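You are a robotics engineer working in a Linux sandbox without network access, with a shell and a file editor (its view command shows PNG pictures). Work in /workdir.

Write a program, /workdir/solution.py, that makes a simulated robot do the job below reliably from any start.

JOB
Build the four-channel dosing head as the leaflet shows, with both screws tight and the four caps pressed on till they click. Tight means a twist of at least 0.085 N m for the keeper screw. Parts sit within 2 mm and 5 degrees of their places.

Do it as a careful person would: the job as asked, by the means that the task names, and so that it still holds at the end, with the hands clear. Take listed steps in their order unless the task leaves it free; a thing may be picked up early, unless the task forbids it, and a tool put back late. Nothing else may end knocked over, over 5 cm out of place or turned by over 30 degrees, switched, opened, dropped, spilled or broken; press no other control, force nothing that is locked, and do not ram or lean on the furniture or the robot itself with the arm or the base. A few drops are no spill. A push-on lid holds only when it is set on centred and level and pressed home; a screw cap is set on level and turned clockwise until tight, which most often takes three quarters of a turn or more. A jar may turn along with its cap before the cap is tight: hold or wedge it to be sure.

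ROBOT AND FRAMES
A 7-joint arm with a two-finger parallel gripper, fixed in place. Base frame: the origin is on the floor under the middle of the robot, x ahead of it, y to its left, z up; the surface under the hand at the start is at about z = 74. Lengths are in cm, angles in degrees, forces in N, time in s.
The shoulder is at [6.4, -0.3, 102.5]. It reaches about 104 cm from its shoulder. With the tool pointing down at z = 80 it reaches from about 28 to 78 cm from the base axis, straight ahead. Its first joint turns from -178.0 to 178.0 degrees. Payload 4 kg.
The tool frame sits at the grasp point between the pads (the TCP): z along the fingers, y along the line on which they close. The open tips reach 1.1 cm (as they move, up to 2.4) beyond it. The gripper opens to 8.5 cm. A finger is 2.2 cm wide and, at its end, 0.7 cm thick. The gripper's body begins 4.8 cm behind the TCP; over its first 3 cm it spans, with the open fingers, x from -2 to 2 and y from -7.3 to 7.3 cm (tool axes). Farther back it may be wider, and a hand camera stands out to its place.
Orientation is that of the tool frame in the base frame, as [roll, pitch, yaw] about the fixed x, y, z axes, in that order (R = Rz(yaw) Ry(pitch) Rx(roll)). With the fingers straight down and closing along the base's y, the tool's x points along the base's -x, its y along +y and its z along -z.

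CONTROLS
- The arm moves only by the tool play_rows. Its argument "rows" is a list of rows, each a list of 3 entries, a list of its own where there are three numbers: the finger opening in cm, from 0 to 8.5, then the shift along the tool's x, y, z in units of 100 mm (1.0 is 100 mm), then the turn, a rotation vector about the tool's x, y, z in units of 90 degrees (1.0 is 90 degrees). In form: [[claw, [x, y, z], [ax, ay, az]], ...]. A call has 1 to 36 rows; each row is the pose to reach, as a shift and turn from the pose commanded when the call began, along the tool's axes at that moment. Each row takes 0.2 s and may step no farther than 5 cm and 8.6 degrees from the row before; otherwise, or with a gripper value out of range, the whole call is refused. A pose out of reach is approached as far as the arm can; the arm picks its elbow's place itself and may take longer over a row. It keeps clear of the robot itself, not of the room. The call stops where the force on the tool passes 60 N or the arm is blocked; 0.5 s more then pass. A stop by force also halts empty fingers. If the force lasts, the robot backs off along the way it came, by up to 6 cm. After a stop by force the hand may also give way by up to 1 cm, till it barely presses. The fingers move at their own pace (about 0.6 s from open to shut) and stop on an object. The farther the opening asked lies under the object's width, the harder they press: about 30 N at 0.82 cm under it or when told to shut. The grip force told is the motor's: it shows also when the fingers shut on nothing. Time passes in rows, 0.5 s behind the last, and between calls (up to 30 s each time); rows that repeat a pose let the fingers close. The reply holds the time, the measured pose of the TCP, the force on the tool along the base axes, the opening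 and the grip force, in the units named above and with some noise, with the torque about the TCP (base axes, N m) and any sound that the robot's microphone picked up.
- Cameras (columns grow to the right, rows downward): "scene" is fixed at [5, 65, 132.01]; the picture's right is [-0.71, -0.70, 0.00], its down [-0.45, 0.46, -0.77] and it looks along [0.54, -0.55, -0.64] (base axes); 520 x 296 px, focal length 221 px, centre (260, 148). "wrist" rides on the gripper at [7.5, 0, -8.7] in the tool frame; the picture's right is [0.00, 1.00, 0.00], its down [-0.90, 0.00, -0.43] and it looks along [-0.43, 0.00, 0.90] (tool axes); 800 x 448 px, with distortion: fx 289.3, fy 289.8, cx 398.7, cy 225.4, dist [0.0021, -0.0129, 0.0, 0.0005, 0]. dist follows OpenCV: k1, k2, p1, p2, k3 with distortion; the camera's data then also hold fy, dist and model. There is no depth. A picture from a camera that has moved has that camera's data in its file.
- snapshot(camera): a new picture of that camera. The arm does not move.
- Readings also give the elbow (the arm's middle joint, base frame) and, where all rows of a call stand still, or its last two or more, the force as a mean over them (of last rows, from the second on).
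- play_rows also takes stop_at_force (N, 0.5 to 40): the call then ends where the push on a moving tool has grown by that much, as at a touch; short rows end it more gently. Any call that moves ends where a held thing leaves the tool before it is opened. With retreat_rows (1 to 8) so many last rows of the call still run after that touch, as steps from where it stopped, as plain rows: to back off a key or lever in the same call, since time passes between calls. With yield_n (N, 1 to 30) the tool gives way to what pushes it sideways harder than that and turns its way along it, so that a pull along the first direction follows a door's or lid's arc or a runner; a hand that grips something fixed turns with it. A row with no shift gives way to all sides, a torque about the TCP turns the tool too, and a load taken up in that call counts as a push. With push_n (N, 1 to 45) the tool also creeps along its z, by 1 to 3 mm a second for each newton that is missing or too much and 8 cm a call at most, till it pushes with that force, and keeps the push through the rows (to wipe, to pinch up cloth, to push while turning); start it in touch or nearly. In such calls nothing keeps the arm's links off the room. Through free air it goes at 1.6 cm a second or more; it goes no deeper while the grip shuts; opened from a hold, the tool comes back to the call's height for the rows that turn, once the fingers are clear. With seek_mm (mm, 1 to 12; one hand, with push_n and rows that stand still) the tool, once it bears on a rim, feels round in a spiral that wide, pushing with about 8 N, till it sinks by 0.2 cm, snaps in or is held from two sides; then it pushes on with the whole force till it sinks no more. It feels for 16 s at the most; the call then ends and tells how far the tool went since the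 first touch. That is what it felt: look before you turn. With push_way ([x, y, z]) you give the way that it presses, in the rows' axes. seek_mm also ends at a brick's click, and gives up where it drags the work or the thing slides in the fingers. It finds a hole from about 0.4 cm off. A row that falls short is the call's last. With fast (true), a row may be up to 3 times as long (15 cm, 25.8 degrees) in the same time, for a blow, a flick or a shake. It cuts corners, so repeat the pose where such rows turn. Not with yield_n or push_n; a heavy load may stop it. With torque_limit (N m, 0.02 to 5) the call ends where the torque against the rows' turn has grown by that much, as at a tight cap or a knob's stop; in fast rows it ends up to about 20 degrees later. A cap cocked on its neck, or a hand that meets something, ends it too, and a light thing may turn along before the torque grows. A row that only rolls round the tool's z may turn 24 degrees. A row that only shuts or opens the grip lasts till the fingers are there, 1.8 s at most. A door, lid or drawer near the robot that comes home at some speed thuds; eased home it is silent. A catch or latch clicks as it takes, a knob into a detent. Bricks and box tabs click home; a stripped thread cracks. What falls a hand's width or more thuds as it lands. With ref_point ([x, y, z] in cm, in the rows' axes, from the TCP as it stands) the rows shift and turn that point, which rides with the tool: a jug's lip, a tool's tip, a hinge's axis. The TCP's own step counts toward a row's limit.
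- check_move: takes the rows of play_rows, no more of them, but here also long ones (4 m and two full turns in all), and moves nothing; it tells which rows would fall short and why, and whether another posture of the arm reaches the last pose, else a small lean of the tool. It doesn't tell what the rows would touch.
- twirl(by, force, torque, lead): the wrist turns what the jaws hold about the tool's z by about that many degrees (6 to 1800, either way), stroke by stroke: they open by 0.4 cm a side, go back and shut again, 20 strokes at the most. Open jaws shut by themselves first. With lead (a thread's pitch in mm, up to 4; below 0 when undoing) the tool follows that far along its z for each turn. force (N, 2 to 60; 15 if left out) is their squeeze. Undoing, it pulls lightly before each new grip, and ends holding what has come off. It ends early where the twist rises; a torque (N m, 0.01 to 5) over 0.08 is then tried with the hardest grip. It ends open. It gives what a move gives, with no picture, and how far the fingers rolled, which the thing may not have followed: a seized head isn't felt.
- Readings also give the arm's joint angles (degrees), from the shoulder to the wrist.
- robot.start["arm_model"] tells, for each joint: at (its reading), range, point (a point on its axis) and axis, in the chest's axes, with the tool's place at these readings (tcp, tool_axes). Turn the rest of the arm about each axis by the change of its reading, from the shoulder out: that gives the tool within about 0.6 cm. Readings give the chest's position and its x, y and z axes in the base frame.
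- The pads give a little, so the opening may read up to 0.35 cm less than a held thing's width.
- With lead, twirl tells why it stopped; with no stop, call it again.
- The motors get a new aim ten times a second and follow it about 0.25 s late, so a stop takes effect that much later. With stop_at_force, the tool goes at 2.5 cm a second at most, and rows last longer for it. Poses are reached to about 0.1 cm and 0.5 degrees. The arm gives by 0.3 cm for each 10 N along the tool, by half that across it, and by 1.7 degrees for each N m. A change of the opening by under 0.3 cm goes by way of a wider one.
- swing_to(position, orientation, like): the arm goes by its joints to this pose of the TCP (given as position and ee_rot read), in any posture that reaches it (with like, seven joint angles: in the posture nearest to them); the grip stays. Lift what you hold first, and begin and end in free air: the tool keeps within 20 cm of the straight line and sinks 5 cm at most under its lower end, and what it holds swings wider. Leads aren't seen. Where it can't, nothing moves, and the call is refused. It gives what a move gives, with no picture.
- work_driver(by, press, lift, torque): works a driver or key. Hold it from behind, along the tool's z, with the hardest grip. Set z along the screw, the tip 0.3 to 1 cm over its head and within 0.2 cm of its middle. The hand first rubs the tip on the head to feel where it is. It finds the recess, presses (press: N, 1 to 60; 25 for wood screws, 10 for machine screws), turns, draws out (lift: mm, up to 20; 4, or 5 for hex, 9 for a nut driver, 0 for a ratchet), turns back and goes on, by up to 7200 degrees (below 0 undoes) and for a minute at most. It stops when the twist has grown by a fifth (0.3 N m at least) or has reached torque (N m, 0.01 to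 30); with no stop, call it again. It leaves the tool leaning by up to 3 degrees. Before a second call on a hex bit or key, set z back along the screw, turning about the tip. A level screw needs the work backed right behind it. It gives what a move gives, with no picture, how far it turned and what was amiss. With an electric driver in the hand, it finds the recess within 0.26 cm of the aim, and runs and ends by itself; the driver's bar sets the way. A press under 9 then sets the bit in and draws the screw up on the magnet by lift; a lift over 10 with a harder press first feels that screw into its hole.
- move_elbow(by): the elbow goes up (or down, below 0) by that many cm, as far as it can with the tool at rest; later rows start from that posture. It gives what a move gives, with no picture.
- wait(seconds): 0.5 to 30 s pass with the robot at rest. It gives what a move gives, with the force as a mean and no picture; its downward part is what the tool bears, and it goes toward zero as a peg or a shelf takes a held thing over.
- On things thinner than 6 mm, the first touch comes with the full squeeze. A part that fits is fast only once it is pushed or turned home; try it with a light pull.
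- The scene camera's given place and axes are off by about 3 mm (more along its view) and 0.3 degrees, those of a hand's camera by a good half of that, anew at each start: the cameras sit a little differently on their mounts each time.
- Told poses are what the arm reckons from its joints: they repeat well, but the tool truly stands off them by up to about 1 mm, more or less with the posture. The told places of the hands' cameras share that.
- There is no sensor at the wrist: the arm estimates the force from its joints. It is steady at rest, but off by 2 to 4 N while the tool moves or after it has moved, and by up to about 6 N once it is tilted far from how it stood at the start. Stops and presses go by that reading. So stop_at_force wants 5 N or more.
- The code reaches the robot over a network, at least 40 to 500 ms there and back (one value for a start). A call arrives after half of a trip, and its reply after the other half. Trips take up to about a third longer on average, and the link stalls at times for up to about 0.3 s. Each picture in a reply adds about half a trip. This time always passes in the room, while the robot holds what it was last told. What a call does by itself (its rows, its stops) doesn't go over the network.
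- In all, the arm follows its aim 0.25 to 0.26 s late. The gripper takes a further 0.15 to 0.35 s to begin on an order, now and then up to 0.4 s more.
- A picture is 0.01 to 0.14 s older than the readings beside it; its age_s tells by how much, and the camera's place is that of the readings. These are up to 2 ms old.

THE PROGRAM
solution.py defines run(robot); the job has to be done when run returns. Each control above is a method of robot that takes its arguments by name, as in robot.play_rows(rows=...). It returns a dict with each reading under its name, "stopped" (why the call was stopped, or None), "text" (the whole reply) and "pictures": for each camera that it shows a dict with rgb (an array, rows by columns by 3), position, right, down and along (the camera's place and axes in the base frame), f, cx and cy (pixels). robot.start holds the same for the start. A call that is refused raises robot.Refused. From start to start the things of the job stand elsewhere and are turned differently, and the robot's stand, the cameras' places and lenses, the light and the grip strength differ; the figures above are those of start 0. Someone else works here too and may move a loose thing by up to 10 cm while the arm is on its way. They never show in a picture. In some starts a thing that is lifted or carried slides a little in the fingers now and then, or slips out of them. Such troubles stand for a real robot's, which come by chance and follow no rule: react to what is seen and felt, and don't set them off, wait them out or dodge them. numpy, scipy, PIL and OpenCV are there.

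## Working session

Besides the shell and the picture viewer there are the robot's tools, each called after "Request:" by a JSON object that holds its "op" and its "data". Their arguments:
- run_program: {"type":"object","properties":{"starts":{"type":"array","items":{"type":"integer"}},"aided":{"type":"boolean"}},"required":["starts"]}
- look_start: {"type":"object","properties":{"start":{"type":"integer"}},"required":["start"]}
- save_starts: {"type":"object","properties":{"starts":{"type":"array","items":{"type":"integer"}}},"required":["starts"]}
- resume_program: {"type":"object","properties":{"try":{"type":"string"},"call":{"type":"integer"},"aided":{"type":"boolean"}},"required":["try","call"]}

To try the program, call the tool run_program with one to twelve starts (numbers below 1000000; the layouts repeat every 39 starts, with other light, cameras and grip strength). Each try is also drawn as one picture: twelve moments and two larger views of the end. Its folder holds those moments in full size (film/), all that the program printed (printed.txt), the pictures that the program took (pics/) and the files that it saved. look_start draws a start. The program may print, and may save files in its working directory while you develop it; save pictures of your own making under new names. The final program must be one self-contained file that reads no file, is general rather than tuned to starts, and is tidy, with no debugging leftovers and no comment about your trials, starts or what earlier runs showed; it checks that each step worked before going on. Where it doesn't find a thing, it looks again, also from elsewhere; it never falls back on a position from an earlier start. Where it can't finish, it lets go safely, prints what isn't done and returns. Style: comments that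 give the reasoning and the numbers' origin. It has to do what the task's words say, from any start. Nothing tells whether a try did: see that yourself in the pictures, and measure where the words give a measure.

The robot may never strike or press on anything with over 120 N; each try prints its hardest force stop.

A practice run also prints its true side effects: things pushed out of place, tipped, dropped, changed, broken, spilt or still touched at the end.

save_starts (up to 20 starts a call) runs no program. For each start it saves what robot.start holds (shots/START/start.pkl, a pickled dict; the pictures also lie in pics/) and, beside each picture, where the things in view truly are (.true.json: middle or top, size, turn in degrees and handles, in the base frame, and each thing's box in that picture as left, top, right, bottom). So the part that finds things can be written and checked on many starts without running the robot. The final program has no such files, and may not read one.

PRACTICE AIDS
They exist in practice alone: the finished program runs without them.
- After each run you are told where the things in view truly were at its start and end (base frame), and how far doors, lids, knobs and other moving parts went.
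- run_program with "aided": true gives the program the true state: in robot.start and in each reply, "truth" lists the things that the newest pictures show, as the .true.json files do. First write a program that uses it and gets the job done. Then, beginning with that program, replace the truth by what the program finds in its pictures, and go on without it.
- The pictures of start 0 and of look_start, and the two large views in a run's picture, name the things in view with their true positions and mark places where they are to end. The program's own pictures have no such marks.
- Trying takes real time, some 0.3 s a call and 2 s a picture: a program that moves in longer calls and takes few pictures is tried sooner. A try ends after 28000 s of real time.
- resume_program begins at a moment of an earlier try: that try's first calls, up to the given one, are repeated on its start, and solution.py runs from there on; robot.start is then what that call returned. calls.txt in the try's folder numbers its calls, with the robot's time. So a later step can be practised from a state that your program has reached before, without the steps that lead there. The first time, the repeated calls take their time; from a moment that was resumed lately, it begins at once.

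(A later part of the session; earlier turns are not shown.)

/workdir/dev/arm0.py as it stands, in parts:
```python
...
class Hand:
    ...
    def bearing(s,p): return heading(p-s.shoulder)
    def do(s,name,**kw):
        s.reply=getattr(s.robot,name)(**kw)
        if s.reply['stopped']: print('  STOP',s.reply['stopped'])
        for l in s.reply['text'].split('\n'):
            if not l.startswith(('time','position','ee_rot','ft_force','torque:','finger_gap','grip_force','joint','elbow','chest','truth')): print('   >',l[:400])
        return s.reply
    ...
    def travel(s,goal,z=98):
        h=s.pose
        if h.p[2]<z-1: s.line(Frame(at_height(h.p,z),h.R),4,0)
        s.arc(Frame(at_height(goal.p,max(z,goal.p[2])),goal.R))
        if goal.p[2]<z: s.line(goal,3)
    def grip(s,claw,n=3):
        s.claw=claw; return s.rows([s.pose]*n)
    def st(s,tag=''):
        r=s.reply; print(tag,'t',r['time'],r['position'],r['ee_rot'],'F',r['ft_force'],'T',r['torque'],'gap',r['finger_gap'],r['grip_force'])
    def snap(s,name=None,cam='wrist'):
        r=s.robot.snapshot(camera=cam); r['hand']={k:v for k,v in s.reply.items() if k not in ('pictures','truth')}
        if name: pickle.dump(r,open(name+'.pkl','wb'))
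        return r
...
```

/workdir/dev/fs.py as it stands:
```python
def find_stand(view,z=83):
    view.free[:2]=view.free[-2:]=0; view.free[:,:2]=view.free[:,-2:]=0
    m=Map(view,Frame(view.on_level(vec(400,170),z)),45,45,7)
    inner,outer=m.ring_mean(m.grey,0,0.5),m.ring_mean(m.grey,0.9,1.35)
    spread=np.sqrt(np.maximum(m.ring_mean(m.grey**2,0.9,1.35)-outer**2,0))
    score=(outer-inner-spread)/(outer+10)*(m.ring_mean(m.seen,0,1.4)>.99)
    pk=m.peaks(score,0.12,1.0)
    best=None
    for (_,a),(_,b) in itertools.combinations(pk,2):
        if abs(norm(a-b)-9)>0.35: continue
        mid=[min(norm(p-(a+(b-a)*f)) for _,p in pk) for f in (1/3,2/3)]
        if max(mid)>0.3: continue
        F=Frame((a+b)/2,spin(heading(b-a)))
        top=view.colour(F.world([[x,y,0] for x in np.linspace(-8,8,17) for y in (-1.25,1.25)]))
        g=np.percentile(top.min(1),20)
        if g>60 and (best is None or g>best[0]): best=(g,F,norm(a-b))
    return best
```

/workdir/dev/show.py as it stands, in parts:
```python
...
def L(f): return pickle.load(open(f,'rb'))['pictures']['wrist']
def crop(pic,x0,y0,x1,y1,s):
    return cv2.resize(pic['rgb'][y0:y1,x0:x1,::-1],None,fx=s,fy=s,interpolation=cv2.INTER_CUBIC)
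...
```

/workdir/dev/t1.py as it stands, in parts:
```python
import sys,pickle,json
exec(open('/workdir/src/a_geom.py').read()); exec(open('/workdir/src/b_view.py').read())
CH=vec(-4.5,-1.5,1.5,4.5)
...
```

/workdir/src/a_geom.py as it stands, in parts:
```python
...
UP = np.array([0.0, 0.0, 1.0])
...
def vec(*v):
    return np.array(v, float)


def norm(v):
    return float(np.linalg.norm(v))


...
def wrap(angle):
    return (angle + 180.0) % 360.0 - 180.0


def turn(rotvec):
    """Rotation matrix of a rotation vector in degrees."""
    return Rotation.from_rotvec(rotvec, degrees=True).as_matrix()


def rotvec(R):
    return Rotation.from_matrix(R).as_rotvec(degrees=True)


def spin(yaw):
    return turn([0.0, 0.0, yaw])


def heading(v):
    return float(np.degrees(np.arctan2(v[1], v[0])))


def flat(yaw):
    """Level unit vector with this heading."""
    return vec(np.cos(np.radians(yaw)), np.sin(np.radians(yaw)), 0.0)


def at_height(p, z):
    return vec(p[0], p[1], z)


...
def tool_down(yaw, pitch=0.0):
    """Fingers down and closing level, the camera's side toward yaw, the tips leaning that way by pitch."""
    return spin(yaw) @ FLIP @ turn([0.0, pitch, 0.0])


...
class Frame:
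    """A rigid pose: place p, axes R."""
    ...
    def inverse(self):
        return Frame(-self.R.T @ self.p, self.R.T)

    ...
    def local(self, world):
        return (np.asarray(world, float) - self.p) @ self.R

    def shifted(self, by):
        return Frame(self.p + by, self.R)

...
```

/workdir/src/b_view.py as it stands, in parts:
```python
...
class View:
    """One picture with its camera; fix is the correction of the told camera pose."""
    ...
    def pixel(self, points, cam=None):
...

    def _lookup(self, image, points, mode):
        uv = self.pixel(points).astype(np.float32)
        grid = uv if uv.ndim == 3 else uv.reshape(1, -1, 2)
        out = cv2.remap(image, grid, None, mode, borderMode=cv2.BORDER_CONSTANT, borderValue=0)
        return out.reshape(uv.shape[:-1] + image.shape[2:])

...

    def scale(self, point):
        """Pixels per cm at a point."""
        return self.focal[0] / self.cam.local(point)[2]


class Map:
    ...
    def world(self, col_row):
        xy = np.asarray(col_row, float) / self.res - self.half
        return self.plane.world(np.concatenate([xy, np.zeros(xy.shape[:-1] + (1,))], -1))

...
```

```bash
cd /workdir; cat > src/c_fit.py <<'E'


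# ---------------------------------------------------------------- fitting outlines to pictures
class Outline:
    """Points on a part's edges, in its own frame: rows of place, outward way and the edge's own way."""

    def __init__(self, rows):
        self.rows = np.array(rows, float).reshape(-1, 3, 3)
        self.points, self.normals, self.tangents = self.rows.transpose(1, 0, 2)

    def __add__(self, other):
        return Outline(np.r_[self.rows, other.rows])

    def only(self, keep):
        return Outline(self.rows[keep])


def rim(radius, z=0.0, x=0.0, hole=False, n=24):
    ways = [flat(a) for a in np.arange(n) * 360.0 / n]
    return Outline([[w * radius + [x, 0, z], -w if hole else w, np.cross(UP, w)] for w in ways])


def holes(xs, radius, z=0.0, n=24):
    return Outline([rim(radius, z, x, True, n).rows for x in xs])


def rectangle(length, width, z=0.0, corner=0.45, step=0.3):
    rows = []
    for side in (-1, 1):
        for x in np.linspace(-length / 2 + corner, length / 2 - corner, int(length / step)):
            rows.append([[x, side * width / 2, z], [0, side, 0], [1, 0, 0]])
        for y in np.linspace(-width / 2 + corner, width / 2 - corner, int(2 * width / step)):
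            rows.append([[side * length / 2, y, z], [side, 0, 0], [0, 1, 0]])
    return Outline(rows)


def silhouette(view, frame, drums, hidden_by=()):
    """The outline that a stack of drums (radius, bottom, top) on a frame's z axis shows to a camera."""
    eye = frame.local(view.cam.p)
    toward = heading(eye)
    parts, hulls = [], []
    for radius, low, high in list(drums) + list(hidden_by):
        near, far = (high, low) if eye[2] > (low + high) / 2 else (low, high)
        near_rim, far_rim = rim(radius, near, n=36), rim(radius, far, n=36)
        faces_eye = near_rim.normals[:, :2] @ eye[:2] > radius
        part = near_rim.only(~faces_eye) + far_rim.only(faces_eye)
        if norm(eye[:2]) > 2 * radius:
            spread = np.degrees(np.arccos(radius / norm(eye[:2])))
            count = int((high - low) * 8 * norm(eye[:2]) / norm(eye)) + 1
            ways = flat(toward - spread), flat(toward + spread)
            part += Outline([[w * radius + UP * (low + (high - low) * (k + 0.5) / count), w, UP]
                             for w in ways for k in range(count)])
        parts.append(part)
        hulls.append(cv2.convexHull(view.pixel(frame.world((near_rim + far_rim).points)).astype(np.float32)))
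    rows = []
    for i, part in enumerate(parts[:len(drums)]):
        for row, uv in zip(part.rows, view.pixel(frame.world(part.points))):
            if all(cv2.pointPolygonTest(h, tuple(uv), True) < -1 for j, h in enumerate(hulls) if j != i):
                rows.append(row)
    return Outline(rows)


def trace(view, frame, outline, tint, reach):
    """Find each outline point's edge within reach (cm): where tint(colour) falls fastest going outward.

    Returns which points have one, the edges' pixels, and the picture's outward normals there."""
    points = frame.world(outline.points)
    uv = view.pixel(points)
    along = view.pixel(points + 0.01 * outline.tangents @ frame.R.T) - uv
    across = along[:, ::-1] * [1, -1] / np.maximum(np.linalg.norm(along, axis=1, keepdims=True), 1e-9)
    across *= np.sign(((view.pixel(points + 0.01 * outline.normals @ frame.R.T) - uv) * across).sum(1))[:, None]
    step = 0.35   # pixels
    n = int(reach * view.scale(points.mean(0)) / step) + 5
    line = uv[:, None] + across[:, None] * (np.arange(-n, n + 1) * step)[:, None]
    fall = -ndimage.gaussian_filter1d(tint(view.colour_at(line)), 1.5, axis=1, order=1, mode="nearest")
    best = fall[:, 4:-4].argmax(1) + 4
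    before, peak, after = (fall[np.arange(len(best)), best + k] for k in (-1, 0, 1))
    shift = np.clip((before - after) / np.minimum(2 * (before - 2 * peak + after), -1e-6), -1, 1)
    # A fall of one grey level a step is a contrast of about seven levels, well over the pictures' grain.
    found = view.free_at(line).all(1) & (peak > 1.0) & (peak >= before) & (peak >= after)
    edge = uv + across * ((best - n + shift) * step)[:, None]
    return found, edge[found], across[found]


def moved(frame, x):
    """A frame shifted by x[:3] (cm) and turned by x[3:6] (degrees), in its own axes."""
    return frame @ Frame(x[:3], turn(x[3:6]))


def fit(views, frame, shape, slack, reaches=(0.4, 0.2, 0.1)):
    """Move a frame till a part's edges lie on those in the pictures.

    shape(view, frame) lists (outline, tint) pairs. slack is how far each of the frame's six freedoms is
    expected to be off (0 holds it). Returns the frame and the share of visible edge points that agree."""
    slack = np.r_[slack, 0.3]   # last: blur shifts all edges toward their dark side by a part of a pixel
    free = np.nonzero(slack)[0]
    x = np.zeros(7)
    for reach in reaches:
        now = moved(frame, x)
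        sets, visible = [], 0
        for view in views:
            for outline, tint in shape(view, now):
                if len(outline.rows):
                    found, uv, across = trace(view, now, outline, tint, reach)
                    sets.append((view, outline.points[found], uv, across))
                    visible += view.sees(now.world(outline.points)).sum()
        if sum(len(s[1]) for s in sets) < 8:
            return frame, 0.0

        def misses(y):
            x[free] = y * slack[free]
            pose = moved(frame, x)
            return np.concatenate([((v.pixel(pose.world(p)) - uv) * n).sum(1) + x[6] for v, p, uv, n in sets])

        y = x[free] / slack[free]
        for soft in (reach * views[0].scale(frame.p) / 3, 0.4):
            y = robust_solve(misses, y, max(soft, 0.4))
        agree = (np.abs(misses(y)) < 0.7).sum() / max(visible, 1)
    return moved(frame, x), float(agree)


def robust_solve(misses, y, soft, rounds=5):
    """Gauss-Newton on pixel misses with Cauchy weights; y is in units of its expected size."""
    for _ in range(rounds):
        r = misses(y)
        J = np.array([misses(y + 1e-3 * e) - r for e in np.eye(len(y))]).T / 1e-3
        w = 1 / (1 + (r / soft) ** 2)
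        y = y - np.linalg.solve(J.T @ (J * w[:, None]) + np.eye(len(y)), J.T @ (w * r) + y)
    return y


def blue_level(c):
    return c[..., 2]


def light(c):
    return c.mean(-1)


def dark(c):
    return -c.mean(-1)


def blueness(c):
    return c[..., 2] - c[..., 0]


def yellowness(c):
    return (c[..., 0] + c[..., 1]) / 2 - c[..., 2]


def redness(c):
    return c[..., 0] - 1.6 * c[..., 1]


def greenness(c):
    return c[..., 1] - c[..., 0]
E
python3 - <<'E'
s=open('/workdir/src/b_view.py').read()
a=s.index("    def _lookup"); b=s.index("    def scale")
s=s[:a]+'''    @staticmethod
    def _lookup(image, uv, mode):
        grid = (uv if uv.ndim == 3 else uv.reshape(1, -1, 2)).astype(np.float32)
        out = cv2.remap(image, grid, None, mode, borderMode=cv2.BORDER_CONSTANT, borderValue=0)
        return out.reshape(uv.shape[:-1] + image.shape[2:])

    def colour_at(self, uv):
        return self._lookup(self.rgb, uv, cv2.INTER_CUBIC)

    def free_at(self, uv):
        return self._lookup(self.free, uv, cv2.INTER_NEAREST) > 0

    def colour(self, points):
        return self.colour_at(self.pixel(points))

    def sees(self, points):
        return self.free_at(self.pixel(points))

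'''+s[b:]
open('/workdir/src/b_view.py','w').write(s)
E
cat > dev/cal.py <<'E'
CH=vec(-4.5,-1.5,1.5,4.5)
def calibrate(views,stand,verbose=False,withholes=True):
    M=rectangle(20,3.6); H=holes(CH,0.7)
    slack=vec(.2,.2,.2,.2,.2,.2, 1,1,1,.1,.1,2, .3,.3,.1)
    y=np.zeros(len(slack))
    def un(y):
        x=y*slack; return moved(Frame([0,0,0]),x[:6]),moved(stand,x[6:12]),x
    for reach in (0.45,0.2,0.12):
        fix,G,x=un(y)
        for v in views: v.cam=v.told@fix
        obs=[(v,O,g,trace(v,G,O,blue_level,reach)) for v in views for g,O in enumerate((M,H)[:1+withholes])]
        def res(y):
            fix,G,x=un(y)
            return np.concatenate([((v.pixel(G.world(O.points[ok]+g*x[14]*UP),v.told@fix)-uv)*n).sum(1)+x[12+g] for v,O,g,(ok,uv,n) in obs])
        for soft in (reach*5,.4): y=robust_solve(res,y,max(soft,.4))
    fix,G,x=un(y)
    for v in views: v.cam=v.told@fix
    if verbose: print('cal',x[:6].round(3),G.p.round(3),round(G.yaw,2),x[9:11].round(2),x[12:].round(2),np.median(abs(res(y))).round(3))
    return fix,G
E
cat > dev/t2.py <<'E'
import sys,pickle,json,glob,time
for f in ('a_geom','b_view','c_fit'): exec(open(f'/workdir/src/{f}.py').read())
for f in ('fs','cal'): exec(open(f'/workdir/dev/{f}.py').read())
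np.set_printoptions(precision=3,suppress=True,linewidth=200)
def LV(f,fix=None): return View(pickle.load(open(f,'rb'))['pictures']['wrist'],fix)
if __name__=='__main__':
  d=sys.argv[1]
  V=[LV(d+'/cal%d.pkl'%k) for k in range(4)]
  F=find_stand(V[1])[1]
  for wh in (0,1):
    t=time.time(); fix,G=calibrate(V,F,True,wh); print(time.time()-t)
  V2=V+[LV(d+'/sweep1.pkl')]
  for wh in (0,1): fix,G=calibrate(V2,F,True,wh)
  for v in V2+[LV('runs/006_start0/stand_top.pkl',fix)]:
    f,q=fit([v],G,lambda v,f:[(rectangle(20,3.6),blue_level)],[.5,.5,0,0,0,2]); print(f.p-G.p,round(f.yaw,2),round(q,2))
  v=LV('runs/006_start0/barrels.pkl',fix)
  for p,t in (([39.6,56.7],yellowness),([42,53.8],yellowness),([44.5,50.9],blueness),([46.9,48],blueness)):
    f,q=fit([v],Frame(p+[82.15]),lambda v,f:[(silhouette(v,f,[(.725,-1.4,0),(.9,-1.6,-1.4)],[(.65,-5,-1.6)]),t)],[.5,.5,0,0,0,0]); print(f.p,q)
E
python3 dev/t2.py runs/008_start0
```

```text
cal [-0.01   0.255  0.132  0.069 -0.106 -0.046] [44.984 30.804 83.097] -45.07 [ 0.01 -0.01] [-0.04  0.    0.  ] 0.159
0.10877203941345215
cal [-0.012  0.276  0.135  0.114 -0.104 -0.041] [44.988 30.796 83.102] -45.07 [0.   0.02] [-0.06 -0.06 -0.12] 0.199
0.1903071403503418
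cal [ 0.014  0.269  0.    -0.05  -0.171 -0.011] [44.984 30.804 83.233] -45.12 [ 0.01 -0.01] [-0.01  0.    0.  ] 0.173
cal [-0.007  0.294 -0.013 -0.018 -0.116 -0.037] [44.989 30.797 83.259] -45.08 [0.   0.01] [-0.02 -0.07 -0.12] 0.194
[-0.006  0.005  0.   ] -45.04 0.94
[-0.012  0.021  0.   ] -45.08 0.94
[ 0.009 -0.017 -0.   ] -45.15 0.92
[-0.002  0.011  0.   ] -45.03 0.88
[ 0.02  -0.003 -0.   ] -45.07 0.96
[0.018 0.019 0.   ] -45.04 0.93
[39.703 56.763 82.15 ] 0.975
[42.152 53.844 82.15 ] 0.8648648648648649
[44.601 50.922 82.15 ] 1.0
[47.042 47.995 82.15 ] 0.925
```

```bash
cd /workdir; cat >> dev/arm0.py <<'E'
def settle(h,goal,tip=vec(0,0,0),n=3,tol=0.02):
    for i in range(n):
        e=goal.world(tip)-h.pose.world(tip)
        if norm(e)<tol: break
        h.line(goal,1,1)
    print('   settle',i,(goal.world(tip)-h.pose.world(tip)).round(3),rotvec(goal.R@h.pose.R.T).round(2))
def wv(h,name,fix): return View(h.snap(name)['pictures']['wrist'],fix)
E
cat > dev/e3.py <<'E'
def run(robot):
    h=Hand(robot); c=vec(44.9,30.8,83); b=h.bearing(c)
    V=[]
    for k,(dy,z) in enumerate(((135,94),(45,94),(-45,94),(-135,94),(-90,106),(0,106),(90,106))):
        h.travel(Frame(at_height(c,z),tool_down(b+dy)),94); V.append(wv(h,'cal%d'%k,None))
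    fix,S=calibrate(V,find_stand(V[1])[1],True)
    if abs(wrap(S.yaw+45))>90: S=Frame(S.p,spin(S.yaw+180))
    print('FIX',fix.p.tolist(),rotvec(fix.R).tolist(),'S',S.p.tolist(),S.yaw)
    R=tool_down(S.yaw+180)
    h.claw=0; h.travel(Frame(at_height(S.p,87),R),94); h.st('above')
    h.line(Frame(at_height(S.p,84.5),R),.15,0,stop_at_force=6); h.st('touch')
    h.do('wait',seconds=1); h.st('wait')
    h.claw=3
    for k,(p,t,ch) in enumerate((([44.5,50.9],blueness,4.5),([42,53.8],yellowness,1.5),([39.6,56.7],yellowness,-1.5),([46.9,48],blueness,-4.5))):
        R=tool_down(130); p=vec(*p,82.15)
        h.travel(Frame(p+UP*6-R[:,0]*3,R),98)
        v=wv(h,'b%d_look'%k,fix)
        f,q=fit([v],Frame(p),lambda v,f:[(silhouette(v,f,[(.725,-1.4,0),(.9,-1.6,-1.4)],[(.65,-5,-1.6)]),t)],[.5,.5,0,0,0,0]); print(f.p,q)
        G=Frame(at_height(f.p,83.3),R); h.line(G.shifted(UP*3)); h.line(G,1); settle(h,G); h.st('pre')
        h.grip(0); h.st('grip'); part=h.pose.inverse()@f
        h.line(G.shifted(UP*7),1); h.st('lifted'); wv(h,'b%d_held'%k,fix)
        goal=Frame(at_height(S.world([ch,0,0]),83.2+7.7+.5),spin(S.yaw+180-130))@part.inverse()
        h.travel(goal,99); settle(h,goal,part.world([0,0,-7.7])); wv(h,'b%d_over'%k,fix); h.st('over')
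        h.line(goal.shifted(-UP*8),.4,0,stop_at_force=8); h.st('in'); h.do('wait',seconds=.5); h.st('wait')
        h.grip(3); h.st('open'); h.line(h.pose.shifted(UP*7)); r=h.snap('b%d_done'%k)
        print([(t['name'][:6],t['centre'],t['foot_top_z'],t['tilt']) for t in r['truth'] if 'barrel' in t['name']])
E
cat src/a_geom.py src/b_view.py src/c_fit.py dev/arm0.py dev/fs.py dev/cal.py dev/e3.py > solution.py
cat > dev/last.sh <<'E'
ls -d /workdir/runs/* | tail -1
E
chmod +x dev/last.sh
```

```text
(no output)
```

Request:
{"op": "run_program", "data": {"starts": [0], "aided": true}}

```text
start 0: the program ran to its end; ended at 169 s after 112 calls; force stops 0; side effects: none; picture: runs/009_start0/film.png
truly, at the start (base frame, cm): wide syringe barrel middle [44.5, 50.9, 78.2], turned -50.0 degrees; wide plunger middle [71.5, 13.9, 78.6], turned -38.0 degrees; narrow syringe barrel middle [39.6, 56.7, 78.2], turned -50.0 degrees; narrow plunger middle [65.5, 18.6, 78.6], turned -38.0 degrees; narrow syringe barrel middle [42.0, 53.8, 78.2], turned -50.0 degrees; narrow plunger middle [68.5, 16.3, 78.6], turned -38.0 degrees; wide syringe barrel middle [46.9, 48.0, 78.2], turned -50.0 degrees; wide plunger middle [74.5, 11.6, 78.6], turned -38.0 degrees; keeper plate middle [22.4, 40.4, 74.3], turned -44.0 degrees; drive bar middle [32.7, 21.7, 75.7], turned -27.0 degrees; retaining cap middle [55.6, -1.2, 74.7], turned -174.0 degrees; retaining cap middle [52.3, 5.4, 74.7], turned 97.0 degrees; retaining cap middle [63.7, 28.9, 74.7], turned 117.0 degrees; retaining cap middle [43.4, 13.7, 74.7], turned 46.0 degrees; keeper screw middle [50.7, 42.1, 75.0], turned 21.0 degrees; head stand middle [44.9, 30.8, 81.8], turned -45.0 degrees
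truly, at the end (base frame, cm): wide syringe barrel middle [48.1, 27.6, 81.0], turned -45.0 degrees; narrow syringe barrel middle [43.9, 31.8, 81.0], turned -45.0 degrees; narrow plunger middle [65.5, 18.6, 78.6], turned -38.0 degrees; narrow syringe barrel middle [46.0, 29.7, 81.0], turned -45.0 degrees; wide syringe barrel middle [41.7, 34.0, 81.0], turned -45.0 degrees; keeper plate middle [22.4, 40.4, 74.3], turned -44.0 degrees; drive bar middle [32.7, 21.7, 75.7], turned -27.0 degrees; retaining cap middle [43.4, 13.7, 74.7], turned 46.0 degrees; keeper screw middle [50.7, 42.1, 75.0], turned 21.0 degrees; head stand middle [44.9, 30.8, 81.8], turned -45.0 degrees; plate rest middle [32.7, 21.7, 74.6], turned -27.0 degrees; barrel holder middle [43.3, 52.3, 76.5], turned -50.0 degrees; plate rest middle [27.9, 45.6, 74.6], turned -45.0 degrees; green hex driver middle [61.4, 11.3, 79.7], turned 42.0 degrees; leaflet middle [66.0, 53.3, 87.3], turned -41.0 degrees; screw holder middle [58.8, 14.3, 75.7], turned -48.0 degrees
changed by as much as was asked; the commanded pose now lies on the row's line, as far along as the tool got
   > stopped in row 19: the force on the tool changed by as much as was asked; the commanded pose now lies on the row's line, as far along as the tool got
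in t 130.5 [43.86, 31.87, 86.13] [-179.9, 0.4, 135.1] F [1.0, -1.0, 2.2] T [-0.06, 0.35, 0.32] gap 1.44 30.1
   > mean force: [1.32, -0.86, 2.01]
wait t 131.7 [43.86, 31.89, 86.13] [-179.9, 0.4, 135.1] F [1.4, -0.9, 1.9] T [0.05, 0.38, 0.32] gap 1.44 29.6
   > mean force: [1.44, -0.81, 1.9]
open t 133.4 [43.86, 31.9, 86.13] [-179.9, 0.4, 135.1] F [1.3, -0.9, 1.9] T [0.11, 0.25, 0.36] gap 3.04 0.1
[('wide s', [48.1, 27.6, 81.0], [77.2, 84.9], 0), ('narrow', [43.9, 31.8, 81.0], [77.2, 84.9], 0), ('narrow', [46.0, 29.7, 81.0], [77.2, 84.9], 0), ('wide s', [46.9, 48.0, 78.2], [74.4, 82.1], 0), ('barrel', [43.3, 52.3, 76.5], [74.0, 79.0], 0)]
[46.9567417  48.02172583 82.15      ] 1.0
   settle 2 [ 0.067 -0.058  0.   ] [-0.14  0.01  0.1 ]
pre t 146.5 [46.89, 48.08, 83.3] [179.9, -0.1, 129.9] F [-0.7, -0.1, 0.4] T [0.0, -0.18, 0.36] gap 3.04 0.1
   > mean force: [-0.55, 0.06, 0.19]
grip t 148.2 [46.9, 48.06, 83.28] [179.9, -0.1, 129.9] F [-0.6, 0.0, 0.1] T [-0.18, -0.14, 0.37] gap 1.44 29.7
lifted t 150.7 [46.94, 47.99, 90.29] [179.9, -0.1, 129.9] F [0.3, 1.6, 0.6] T [-0.25, -0.22, 0.14] gap 1.44 30.4
   settle 2 [0.021 0.037 0.02 ] [-0.07 -0.35  0.06]
over t 158.9 [41.77, 33.97, 92.51] [-179.9, -0.4, 134.8] F [0.4, 0.8, 0.6] T [-0.06, 0.11, 0.06] gap 1.44 29.3
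  STOP stopped in row 19: the force on the tool changed by as much as was asked; the commanded pose now lies on the row's line, as far along as the tool got
   > stopped in row 19: the force on the tool changed by as much as was asked; the commanded pose now lies on the row's line, as far along as the tool got
in t 163.8 [41.72, 34.01, 86.07] [179.7, 0.1, 134.8] F [0.9, -1.2, 0.1] T [0.08, 0.15, 0.32] gap 1.44 30.4
   > mean force: [0.88, -1.06, -0.09]
wait t 164.9 [41.72, 34.03, 86.07] [179.7, 0.1, 134.8] F [0.9, -1.0, -0.2] T [0.12, 0.03, 0.29] gap 1.44 29.6
   > mean force: [0.73, -0.87, -0.29]
open t 166.6 [41.72, 34.03, 86.07] [179.7, 0.1, 134.8] F [0.5, -0.8, -0.4] T [0.11, -0.11, 0.22] gap 3.04 0.1
[('wide s', [48.1, 27.6, 81.0], [77.2, 84.9], 0), ('narrow', [43.9, 31.8, 81.0], [77.2, 84.9], 0), ('narrow', [46.0, 29.7, 81.0], [77.2, 84.9], 0), ('wide s', [41.7, 34.0, 81.0], [77.2, 84.9], 0), ('barrel', [43.3, 52.3, 76.5], [74.0, 79.0], 0)]
```

```bash
cd /workdir; d=$(dev/last.sh); head -c 4500 $d/printed.txt; tail -3 $d/calls.txt
```

```text
cal [-0.025  0.217  0.18   0.015 -0.058 -0.044] [44.976 30.8   83.03 ] 134.96 [ 0.01 -0.01] [-0.06 -0.14 -0.12] 0.196
FIX [-0.024653966287606792, 0.2172364432872012, 0.18028197677828064] [0.014650333911731053, -0.05755995371857592, -0.043945448586624615] S [44.975939087801564, 30.80047114380476, 83.02994059026248] -45.04189745375891
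above t 27.6 [45.03, 30.74, 86.96] [179.7, -0.2, 134.9] F [0.5, 0.1, 1.5] T [-0.01, 0.07, 0.28] gap 0.0 24.3
  STOP stopped in row 13: the force on the tool changed by as much as was asked; the commanded pose now lies on the row's line, as far along as the tool got
   > stopped in row 13: the force on the tool changed by as much as was asked; the commanded pose now lies on the row's line, as far along as the tool got
touch t 30.9 [45.04, 30.82, 85.65] [179.7, 0.3, 134.9] F [-0.2, -0.6, 1.4] T [0.07, -0.06, 0.34] gap 0.0 24.4
   > mean force: [-0.17, -0.53, 0.99]
wait t 32.6 [45.04, 30.81, 85.65] [179.7, 0.3, 134.9] F [-0.2, -0.7, 0.9] T [0.06, -0.04, 0.35] gap 0.0 24.1
[44.53932086 50.93805949 82.15      ] 1.0
   settle 2 [-0.011 -0.062 -0.05 ] [-0.24 -0.33 -0.  ]
pre t 44.4 [44.55, 51.0, 83.35] [-179.9, -0.4, 130.0] F [1.6, -0.8, 1.0] T [0.0, 0.13, 0.23] gap 3.0 0.0
   > mean force: [1.54, -0.76, 1.12]
grip t 46.2 [44.55, 50.99, 83.34] [-179.9, -0.3, 130.0] F [1.5, -0.8, 1.1] T [0.02, 0.07, 0.29] gap 1.44 29.9
lifted t 48.5 [44.48, 50.85, 90.25] [179.9, -0.1, 129.9] F [-0.6, -1.2, -0.1] T [0.19, -0.02, 0.24] gap 1.44 30.0
   settle 2 [ 0.001  0.008 -0.03 ] [-0.07  0.07  0.26]
over t 57.2 [48.15, 27.65, 92.62] [180.0, -0.3, 134.7] F [0.1, -0.1, 2.0] T [0.02, -0.27, 0.06] gap 1.44 30.0
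  STOP stopped in row 20: the force on the tool changed by as much as was asked; the commanded pose now lies on the row's line, as far along as the tool got
   > stopped in row 20: the force on the tool changed by as much as was asked; the commanded pose now lies on the row's line, as far along as the tool got
in t 62.2 [48.1, 27.66, 86.09] [180.0, -0.3, 135.2] F [-0.5, 0.2, -0.4] T [-0.14, 0.12, 0.4] gap 1.44 29.8
   > mean force: [-0.41, 0.31, -0.82]
wait t 63.4 [48.1, 27.66, 86.09] [180.0, -0.3, 135.2] F [-0.4, 0.3, -0.9] T [-0.16, 0.1, 0.35] gap 1.44 30.3
   > mean force: [-0.7, 0.21, -0.73]
open t 65.1 [48.18, 27.74, 86.1] [180.0, -0.3, 135.2] F [-0.5, 0.3, -0.8] T [-0.01, -0.25, 0.12] gap 3.04 0.0
[('wide s', [48.1, 27.6, 81.0], [77.2, 84.9], 0), ('narrow', [39.6, 56.7, 78.2], [74.4, 82.1], 0), ('narrow', [42.0, 53.8, 78.2], [74.4, 82.1], 0), ('wide s', [46.9, 48.0, 78.2], [74.4, 82.1], 0)]
[42.06101988 53.88783592 82.15      ] 1.0
   settle 1 [-0.019 -0.002  0.   ] [ 0.  -0.   0.2]
pre t 77.4 [42.08, 53.89, 83.3] [-180.0, 0.0, 129.8] F [0.5, -0.3, 1.2] T [0.23, 0.18, 0.26] gap 3.04 0.0
   > mean force: [0.15, -0.67, 1.49]
grip t 79.9 [42.07, 53.89, 83.38] [-180.0, 0.0, 130.3] F [-0.2, -0.8, 3.1] T [0.13, -0.02, 0.16] gap 1.44 29.4
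lifted t 82.2 [42.02, 53.9, 90.24] [179.8, 0.0, 129.8] F [0.1, -1.9, 1.1] T [0.21, -0.06, 0.12] gap 1.44 29.4
   settle 2 [-0.001 -0.022 -0.01 ] [-0.28 -0.28  0.06]
over t 91.2 [46.09, 29.72, 92.64] [-180.0, -0.4, 135.2] F [1.1, -0.6, 1.0] T [0.04, 0.16, 0.18] gap 1.44 30.1
  STOP stopped in row 19: the force on the tool changed by as much as was asked; the commanded pose now lies on the row's line, as far along as the tool got
   > stopped in row 19: the force on the tool changed by as much as was asked; the commanded pose now lies on the row's line, as far along as the tool got
in t 96.0 [45.98, 29.73, 86.2] [180.0, 0.1, 135.1] F [-0.1, 0.3, 2.3] T [-0.14, -0.2, 0.31] gap 1.44 29.5
   > mean force: [-0.03, 0.08, 2.06]
wait t 97.3 [45.98, 29.73, 86.2] [180.0, 0.1, 135.1] F [0.0, 0.0, 2.0] T [-0.12, -0.21, 0.31] gap 1.44 29.6
   > mean force: [0.0, -0.13, 1.78]
open t 98.8 [46.0, 29.7, 86.21] [180.0, 0.1, 135.1] F [0.0, -0.3, 1.7] T [-0.07, -0.08, 0.19] gap 3.04 0.1
[('wide s', [48.1, 27.6, 81.0], [77.2, 84.9], 0), ('narrow', [39.6, 56.7, 78.2], [74.4, 82.1], 0), ('narrow', [46.0, 29.7, 81.0], [77.2, 84.9], 0), ('wide s', [46.9, 48.0, 78.2], [74.4, 82.1], 0), ('barrel', [43.3, 52.3, 76.5], [74.0, 79.0], 0)]
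[39.64306477 56.79696026 82.15      ] 0.967741935483871
   settle 2 [ 0.033  0.027 -0.04 ] [ 0.56 -0.05  0.  ]
pre t 112.6 [39.61, 56.77, 83.34] [-179.6, 0.4, 130.0] F [0.8, 0.7, 0.6] T [-0.1, -0.02, 0.31] gap 3.04 0.1
   > mean force: [0.75, 0.79, 0.43]
grip t 114.3 [39.61, 56.77, 83.34] [-179.6, 0.4, 130.0] F [0.7, 0.8, 0.2] T [-0.01, -0.04, 0.29] gap 1.44 29.7
lifted t110 166.6 s play_rows
111 168.4 s play_rows
112 168.6 s snapshot
```

```bash
cd /workdir; python3 - <<'E'
import sys,glob; sys.path.insert(0,'/workdir/dev')
from show import *
d='runs/009_start0/'
r1=[crop(L(d+n+'.pkl'),320,100,480,380,2.4) for n in ('b0_held','b0_over','b1_over','b3_over')]
r2=[crop(L(d+n+'.pkl'),320,30,480,310,2.4) for n in ('b0_look','b1_look','b1_done','b3_done')]
cv2.imwrite('v/a.png',np.vstack([np.hstack(r1),np.hstack(r2)]))
E
```

```text
(no output)
```

View /workdir/v/a.png

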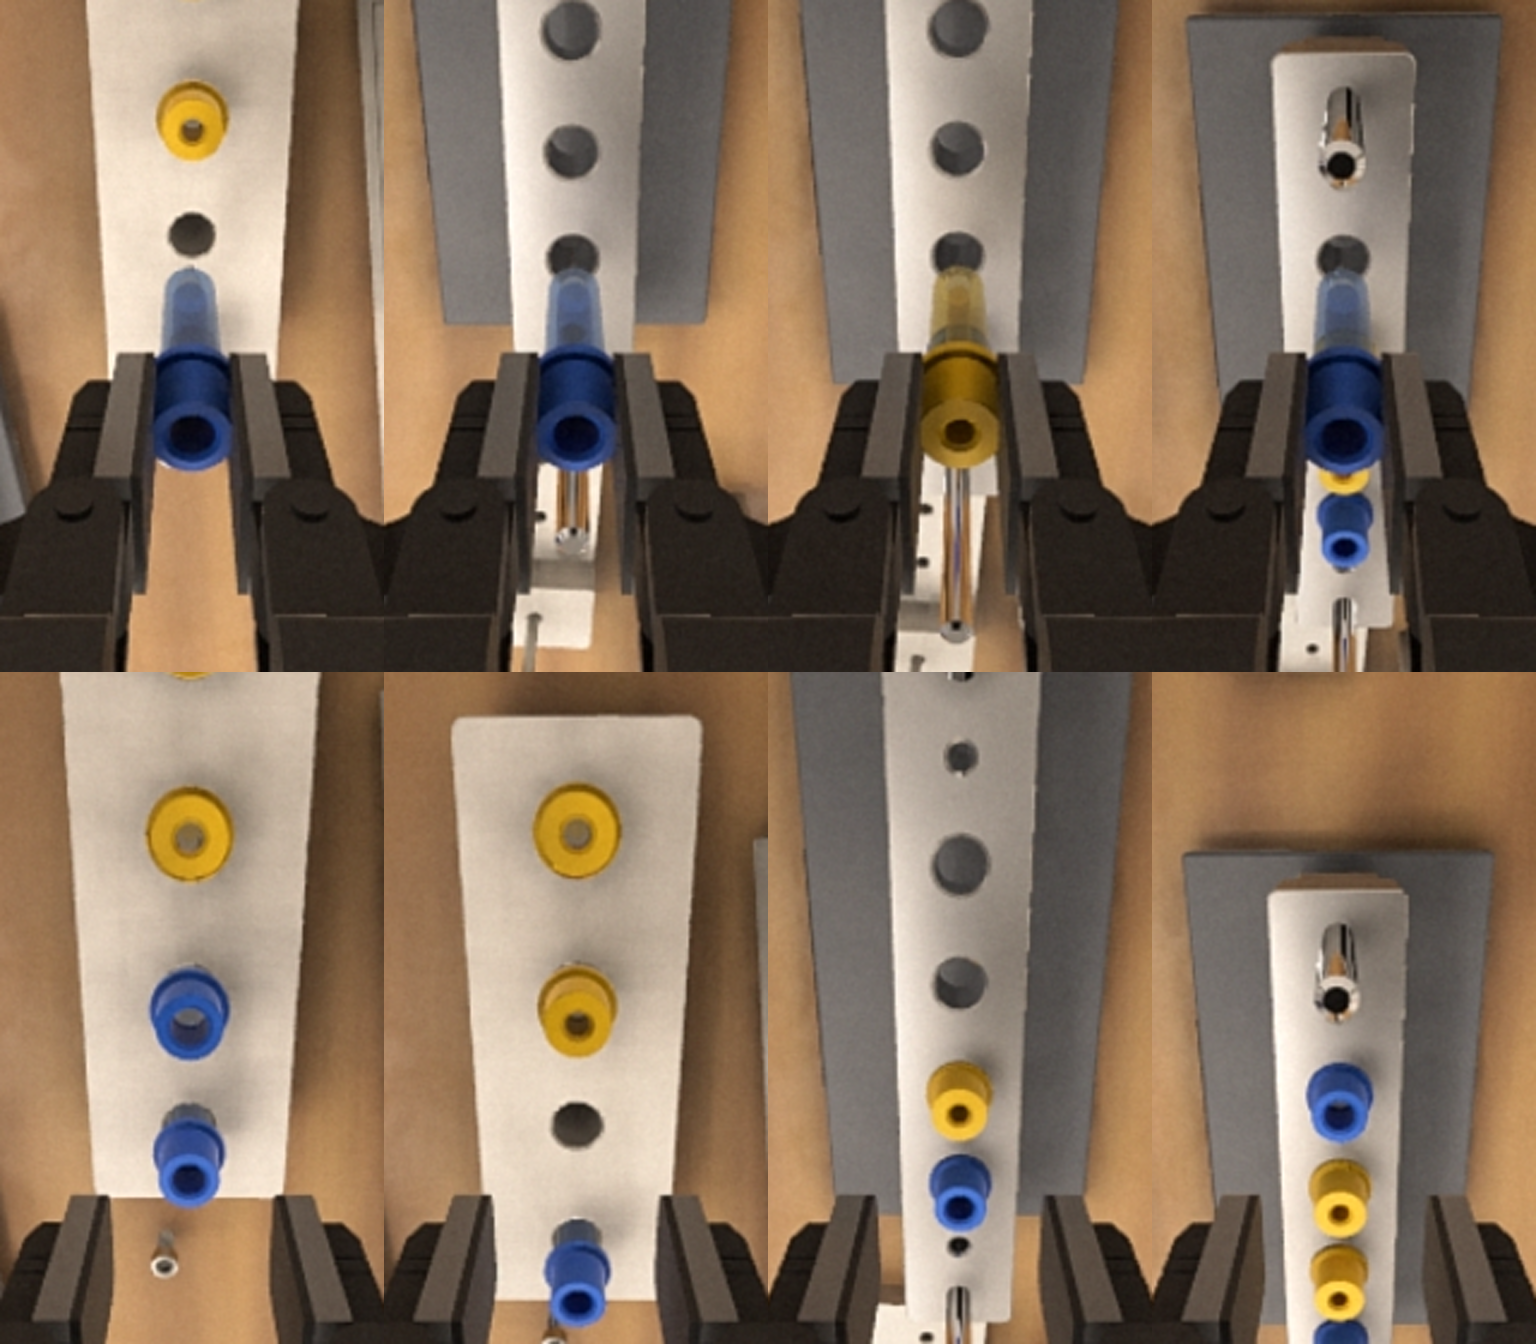

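```bash
cd /workdir; cat > dev/st0.py <<'E'
FIX=Frame([-0.0247,0.2172,0.1803],turn([0.0147,-0.0576,-0.0439])); S=Frame([44.976,30.800,83.03],spin(-45.04))
def tr(r,*names): print([(t['name'][:12],t['centre'],t['foot_top_z'],t['yaw'],t['tilt']) for t in r['truth'] if any(n in t['name'] for n in names)])
def begin(robot,claw):
    robot.start.setdefault('arm_model',{'point':[[6,0,0]]})
    if 'position' not in robot.start: robot.start.update(robot.wait(seconds=.5))
    h=Hand(robot); h.claw=claw; return h
E
sed -i "s/if s.reply\['stopped'\]: print('  STOP',s.reply\['stopped'\])/pass/; s/'chest','truth')/'chest','truth','mean force')/; s/print('   >',l\[:400\])/print('   >',l[:400].replace(\"the commanded pose now lies on the row's line, as far along as the tool got\",'').replace('the force on the tool changed by as much as was asked','FORCE'))/" dev/arm0.py
cat > dev/e4.py <<'E'
def run(robot):
    h=begin(robot,3)
    def raw(d,n):
        r=h.do('play_rows',rows=[[3,[x/10 for x in d],[0,0,0]]]*n); return np.r_[P0.local(r['position']),rotvec(P0.R.T@h.pose.R)].round(2).tolist()
    P0=h.pose
    for d,n in [([0,0,0],1)]*3+[([0,0,0],8)]*2+[([.02,0,0],1)]*6+[([-.02,0,0],4)]*6+[([0,0,0],8)]+[([0,0,-1],1),([0,0,1],1),([0,0,0],5)]*2: print(d,n,raw(d,n))
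    R=tool_down(136); p=vec(22.4,40.4,74.6); h.claw=5
    h.travel(Frame(p+UP*7-R[:,0]*2,R),94); v=wv(h,'plate_look',FIX)
    PL=rectangle(15.8,3)+holes(CH,.8)
    f,q=fit([v],Frame(p,spin(136)),lambda v,f:[(PL,redness)],[.5,.5,.3,0,0,2]); print(f.p,f.yaw,q)
    G=Frame(at_height(f.p,76.65),tool_down(f.yaw)); h.line(G.shifted(UP*2)); h.line(G,1,3); h.st('pre')
    h.grip(0); h.st('grip'); part=h.pose.inverse()@f
    h.line(G.shifted(UP*5),1); v=wv(h,'plate_held',FIX)
    f2,q=fit([v],h.pose@part,lambda v,f:[(PL,redness)],[.5,.5,.3,2,2,2]); print('held',(h.pose.inverse()@f2).p,part.p,q)
    goal=Frame(at_height(S.p,85+.6+.4),spin(S.yaw+180))@part.inverse()
    h.travel(goal,96); h.line(goal,1,3); h.st('over'); wv(h,'plate_over',FIX)
    h.line(goal.shifted(-UP*3),.2,0,stop_at_force=8); h.st('in')
    h.grip(4.5); h.line(h.pose.shifted(UP*7)); tr(h.snap('plate_done'),'keeper plate','barrel')
    R=tool_down(135); p=vec(50.7,42.1,76.1); h.claw=2.5
    h.travel(Frame(p+UP*5-R[:,0]*3,R),94); v=wv(h,'screw_look',FIX)
    f,q=fit([v],Frame(p),lambda v,f:[(rim(.47),blue_level)],[.5,.5,0,0,0,0]); print(f.p,q)
    G=Frame(at_height(f.p,75.65+2.55),R); h.line(G.shifted(UP*2)); h.line(G,1,3); h.st('pre'); tr(h.snap('screw_pre'),'screw')
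    h.grip(0); h.st('grip'); part=h.pose.inverse()@f
    h.line(G.shifted(UP*5),1); tr(h.snap('screw_held'),'screw')
    goal=Frame(at_height(S.world([-6.9,0,0]),84+2.1+.5),spin(S.yaw+180-135))@part.inverse()
    h.travel(goal,96); h.line(goal,1,3); h.st('over'); tr(h.snap('screw_over'),'screw')
    h.line(goal.shifted(-UP*3),.2,0,stop_at_force=6); h.st('in'); tr(h.snap('screw_in'),'screw')
    h.grip(2.2); h.line(h.pose.shifted(UP*5)); tr(h.snap('screw_done'),'screw')
E
cat src/a_geom.py src/b_view.py src/c_fit.py dev/arm0.py dev/cal.py dev/st0.py dev/e4.py > solution.py
```

```text
(no output)
```

Request:
{"op": "resume_program", "data": {"try": "runs/009_start0", "call": 111, "aided": true}}

```text
start 0: the program ran to its end; ended at 251 s after 60 calls; force stops 0; side effects: none; picture: runs/010_start0/film.png
truly, at the start (base frame, cm): wide syringe barrel middle [44.5, 50.9, 78.2], turned -50.0 degrees; wide plunger middle [71.5, 13.9, 78.6], turned -38.0 degrees; narrow syringe barrel middle [39.6, 56.7, 78.2], turned -50.0 degrees; narrow plunger middle [65.5, 18.6, 78.6], turned -38.0 degrees; narrow syringe barrel middle [42.0, 53.8, 78.2], turned -50.0 degrees; narrow plunger middle [68.5, 16.3, 78.6], turned -38.0 degrees; wide syringe barrel middle [46.9, 48.0, 78.2], turned -50.0 degrees; wide plunger middle [74.5, 11.6, 78.6], turned -38.0 degrees; keeper plate middle [22.4, 40.4, 74.3], turned -44.0 degrees; drive bar middle [32.7, 21.7, 75.7], turned -27.0 degrees; retaining cap middle [55.6, -1.2, 74.7], turned -174.0 degrees; retaining cap middle [52.3, 5.4, 74.7], turned 97.0 degrees; retaining cap middle [63.7, 28.9, 74.7], turned 117.0 degrees; retaining cap middle [43.4, 13.7, 74.7], turned 46.0 degrees; keeper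 screw middle [50.7, 42.1, 75.0], turned 21.0 degrees; head stand middle [44.9, 30.8, 81.8], turned -45.0 degrees
truly, at the end (base frame, cm): wide syringe barrel middle [48.1, 27.6, 81.0], turned -45.0 degrees; narrow syringe barrel middle [43.8, 31.9, 81.0], turned -44.0 degrees; narrow syringe barrel middle [46.0, 29.7, 81.0], turned -44.0 degrees; wide syringe barrel middle [41.7, 34.0, 81.0], turned -45.0 degrees; keeper plate middle [44.9, 30.8, 83.8], turned -46.0 degrees; drive bar middle [32.7, 21.7, 75.7], turned -27.0 degrees; retaining cap middle [43.4, 13.7, 74.7], turned 46.0 degrees; keeper screw middle [40.0, 35.9, 84.2], turned 44.0 degrees; head stand middle [44.9, 30.8, 81.8], turned -45.0 degrees; barrel holder middle [43.3, 52.3, 76.5], turned -50.0 degrees; plate rest middle [27.9, 45.6, 74.6], turned -45.0 degrees; plate rest middle [32.7, 21.7, 74.6], turned -27.0 degrees; leaflet middle [66.0, 53.3, 87.3], turned -41.0 degrees; screw holder middle [58.8, 14.3, 75.7], turned -48.0 degrees; plunger holder middle [70.0, 15.1, 75.9], turned -38.0 degrees
3, -0.03, 0.05, 0.0, 0.0, 0.0]
[0, 0, -1] 1 [-0.04, -0.06, -0.97, -0.1, 0.0, -0.0]
[0, 0, 1] 1 [-0.01, -0.09, 0.06, 0.0, -0.0, 0.1]
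[0, 0, 0] 5 [-0.01, -0.08, 0.06, 0.0, 0.0, 0.0]
[0, 0, -1] 1 [-0.0, -0.07, -1.02, -0.1, 0.0, -0.0]
[0, 0, 1] 1 [-0.06, -0.07, 0.06, 0.1, -0.0, 0.1]
[0, 0, 0] 5 [-0.03, -0.06, 0.02, 0.0, -0.0, 0.1]
[22.51368727 40.51322967 74.39645264] 135.78370085025776 0.8541666666666666
pre t 207.3 [22.46, 40.49, 76.72] [179.9, 0.2, 135.6] F [-0.5, 2.4, -1.2] T [-0.32, -0.12, 0.22] gap 5.04 0.1
grip t 209.0 [22.46, 40.49, 76.73] [179.9, 0.1, 135.6] F [-0.4, 2.3, -1.7] T [-0.25, -0.15, 0.39] gap 3.0 29.8
held [-8.69265458e-04  4.72651966e-02  2.32411320e+00] [-0.01803229  0.05008703  2.33367336] 0.8375
over t 218.2 [44.93, 30.83, 88.38] [179.8, 0.3, 135.0] F [0.6, -0.2, -1.0] T [-0.03, 0.01, 0.31] gap 3.0 29.6
   > stopped in row 15: FORCE; 
in t 222.2 [44.91, 30.77, 86.22] [179.8, -0.2, 135.0] F [0.3, -0.5, 1.2] T [0.03, 0.04, 0.49] gap 3.0 29.4
[('wide syringe', [48.1, 27.6, 81.0], [77.2, 84.9], -45.0, 0), ('narrow syrin', [43.9, 31.8, 81.0], [77.2, 84.9], -45.0, 0), ('narrow syrin', [46.0, 29.7, 81.0], [77.2, 84.9], -44.0, 0), ('wide syringe', [41.7, 34.0, 81.0], [77.2, 84.9], -45.0, 0), ('keeper plate', [44.9, 30.8, 83.8], [83.5, 84.1], -45.0, 0), ('barrel holde', [43.3, 52.3, 76.5], [74.0, 79.0], -50.0, 0)]
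[50.73230993 42.20175342 76.1       ] 0.7916666666666666
pre t 233.2 [50.78, 42.24, 78.25] [-179.9, -0.1, 134.9] F [0.6, 0.5, -0.3] T [-0.01, 0.12, 0.27] gap 2.48 0.0
[('keeper screw', [50.7, 42.1, 75.0], [74.0, 76.1], 21.0, 0), ('screw holder', [58.8, 14.3, 75.7], [74.0, 77.4], -48.0, 0)]
grip t 235.2 [50.78, 42.24, 78.26] [-179.9, -0.1, 134.9] F [0.4, 0.4, 0.0] T [0.02, 0.02, 0.25] gap 1.0 29.9
[('keeper screw', [50.6, 42.1, 80.0], [78.9, 81.1], 21.0, 3), ('screw holder', [58.8, 14.3, 75.7], [74.0, 77.4], -48.0, 0)]
over t 243.6 [40.11, 35.78, 88.75] [-179.9, -0.2, 134.8] F [0.2, 0.4, -0.4] T [-0.05, -0.04, 0.22] gap 1.0 29.9
[('keeper screw', [40.1, 35.7, 85.6], [84.5, 86.7], 21.0, 3), ('screw holder', [58.8, 14.3, 75.7], [74.0, 77.4], -48.0, 0)]
   > stopped in row 11: FORCE; 
in t 246.9 [40.18, 35.78, 87.28] [-179.9, -0.2, 134.8] F [-0.2, 0.1, -1.2] T [-0.1, 0.01, 0.28] gap 0.84 30.6
[('keeper screw', [40.1, 35.9, 84.2], [83.1, 85.4], 45.0, 15), ('screw holder', [58.8, 14.3, 75.7], [74.0, 77.4], -48.0, 0)]
[('keeper screw', [40.0, 35.9, 84.2], [83.0, 85.3], 44.0, 21), ('screw holder', [58.8, 14.3, 75.7], [74.0, 77.4], -48.0, 0)]
```

```bash
cd /workdir; d=$(dev/last.sh); echo $d; head -c 2600 $d/printed.txt; tail -3 $d/calls.txt
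```

```text
/workdir/runs/010_start0
[0, 0, 0] 1 [-0.01, -0.01, 0.04, 0.0, 0.0, 0.0]
[0, 0, 0] 1 [-0.01, -0.01, 0.03, 0.0, 0.0, 0.0]
[0, 0, 0] 1 [-0.01, -0.01, 0.03, 0.0, 0.0, 0.0]
[0, 0, 0] 8 [-0.01, -0.01, 0.03, 0.0, 0.0, 0.0]
[0, 0, 0] 8 [-0.01, -0.01, 0.03, 0.0, 0.0, 0.0]
[0.02, 0, 0] 1 [-0.01, -0.01, 0.03, 0.0, 0.0, 0.0]
[0.02, 0, 0] 1 [-0.01, -0.01, 0.03, 0.0, 0.0, 0.0]
[0.02, 0, 0] 1 [-0.01, -0.01, 0.03, 0.0, 0.0, 0.0]
[0.02, 0, 0] 1 [0.1, -0.03, 0.05, 0.0, 0.0, 0.0]
[0.02, 0, 0] 1 [0.09, -0.02, 0.04, 0.0, -0.0, 0.1]
[0.02, 0, 0] 1 [0.09, -0.02, 0.04, 0.0, -0.0, 0.1]
[-0.02, 0, 0] 4 [0.08, -0.03, 0.04, 0.0, -0.0, 0.1]
[-0.02, 0, 0] 4 [0.09, -0.02, 0.04, 0.0, 0.0, 0.0]
[-0.02, 0, 0] 4 [0.09, -0.02, 0.04, 0.0, 0.0, 0.0]
[-0.02, 0, 0] 4 [-0.03, -0.03, 0.05, 0.0, 0.0, 0.0]
[-0.02, 0, 0] 4 [-0.03, -0.03, 0.05, 0.0, -0.0, 0.1]
[-0.02, 0, 0] 4 [-0.03, -0.03, 0.05, 0.0, -0.0, 0.1]
[0, 0, 0] 8 [-0.03, -0.03, 0.05, 0.0, 0.0, 0.0]
[0, 0, -1] 1 [-0.04, -0.06, -0.97, -0.1, 0.0, -0.0]
[0, 0, 1] 1 [-0.01, -0.09, 0.06, 0.0, -0.0, 0.1]
[0, 0, 0] 5 [-0.01, -0.08, 0.06, 0.0, 0.0, 0.0]
[0, 0, -1] 1 [-0.0, -0.07, -1.02, -0.1, 0.0, -0.0]
[0, 0, 1] 1 [-0.06, -0.07, 0.06, 0.1, -0.0, 0.1]
[0, 0, 0] 5 [-0.03, -0.06, 0.02, 0.0, -0.0, 0.1]
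[22.51368727 40.51322967 74.39645264] 135.78370085025776 0.8541666666666666
pre t 207.3 [22.46, 40.49, 76.72] [179.9, 0.2, 135.6] F [-0.5, 2.4, -1.2] T [-0.32, -0.12, 0.22] gap 5.04 0.1
grip t 209.0 [22.46, 40.49, 76.73] [179.9, 0.1, 135.6] F [-0.4, 2.3, -1.7] T [-0.25, -0.15, 0.39] gap 3.0 29.8
held [-8.69265458e-04  4.72651966e-02  2.32411320e+00] [-0.01803229  0.05008703  2.33367336] 0.8375
over t 218.2 [44.93, 30.83, 88.38] [179.8, 0.3, 135.0] F [0.6, -0.2, -1.0] T [-0.03, 0.01, 0.31] gap 3.0 29.6
   > stopped in row 15: FORCE; 
in t 222.2 [44.91, 30.77, 86.22] [179.8, -0.2, 135.0] F [0.3, -0.5, 1.2] T [0.03, 0.04, 0.49] gap 3.0 29.4
[('wide syringe', [48.1, 27.6, 81.0], [77.2, 84.9], -45.0, 0), ('narrow syrin', [43.9, 31.8, 81.0], [77.2, 84.9], -45.0, 0), ('narrow syrin', [46.0, 29.7, 81.0], [77.2, 84.9], -44.0, 0), ('wide syringe', [41.7, 34.0, 81.0], [77.2, 84.9], -45.0, 0), ('keeper plate', [44.9, 30.8, 83.8], [83.5, 84.1], -45.0, 0), ('barrel holde', [43.3, 52.3, 76.5], [74.0, 79.0], -50.0, 0)]
[50.73230993 42.20175342 76.1       ] 0.7916666666666666
pre t 233.2 [50.78, 42.24, 78.25] [-179.9, -0.1, 134.9] F [0.6, 0.5, -0.3] T [-0.01, 0.12, 0.27] gap 2.48 0.0
[('keeper screw', [50.7, 42.1, 75.0], [74.0, 76.1], 21.0, 0), ('screw holder', [58.8, 14.3, 75.7], [74.0, 77.4], -48.0, 0)]
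grip t 235.2 [50.78, 42.24, 78.26] [-179.9, -0.1, 134.9] F [0.4, 0.4, 0.0] T [0.02, 0.02169 248.9 s play_rows
170 250.4 s play_rows
171 250.6 s snapshot
```

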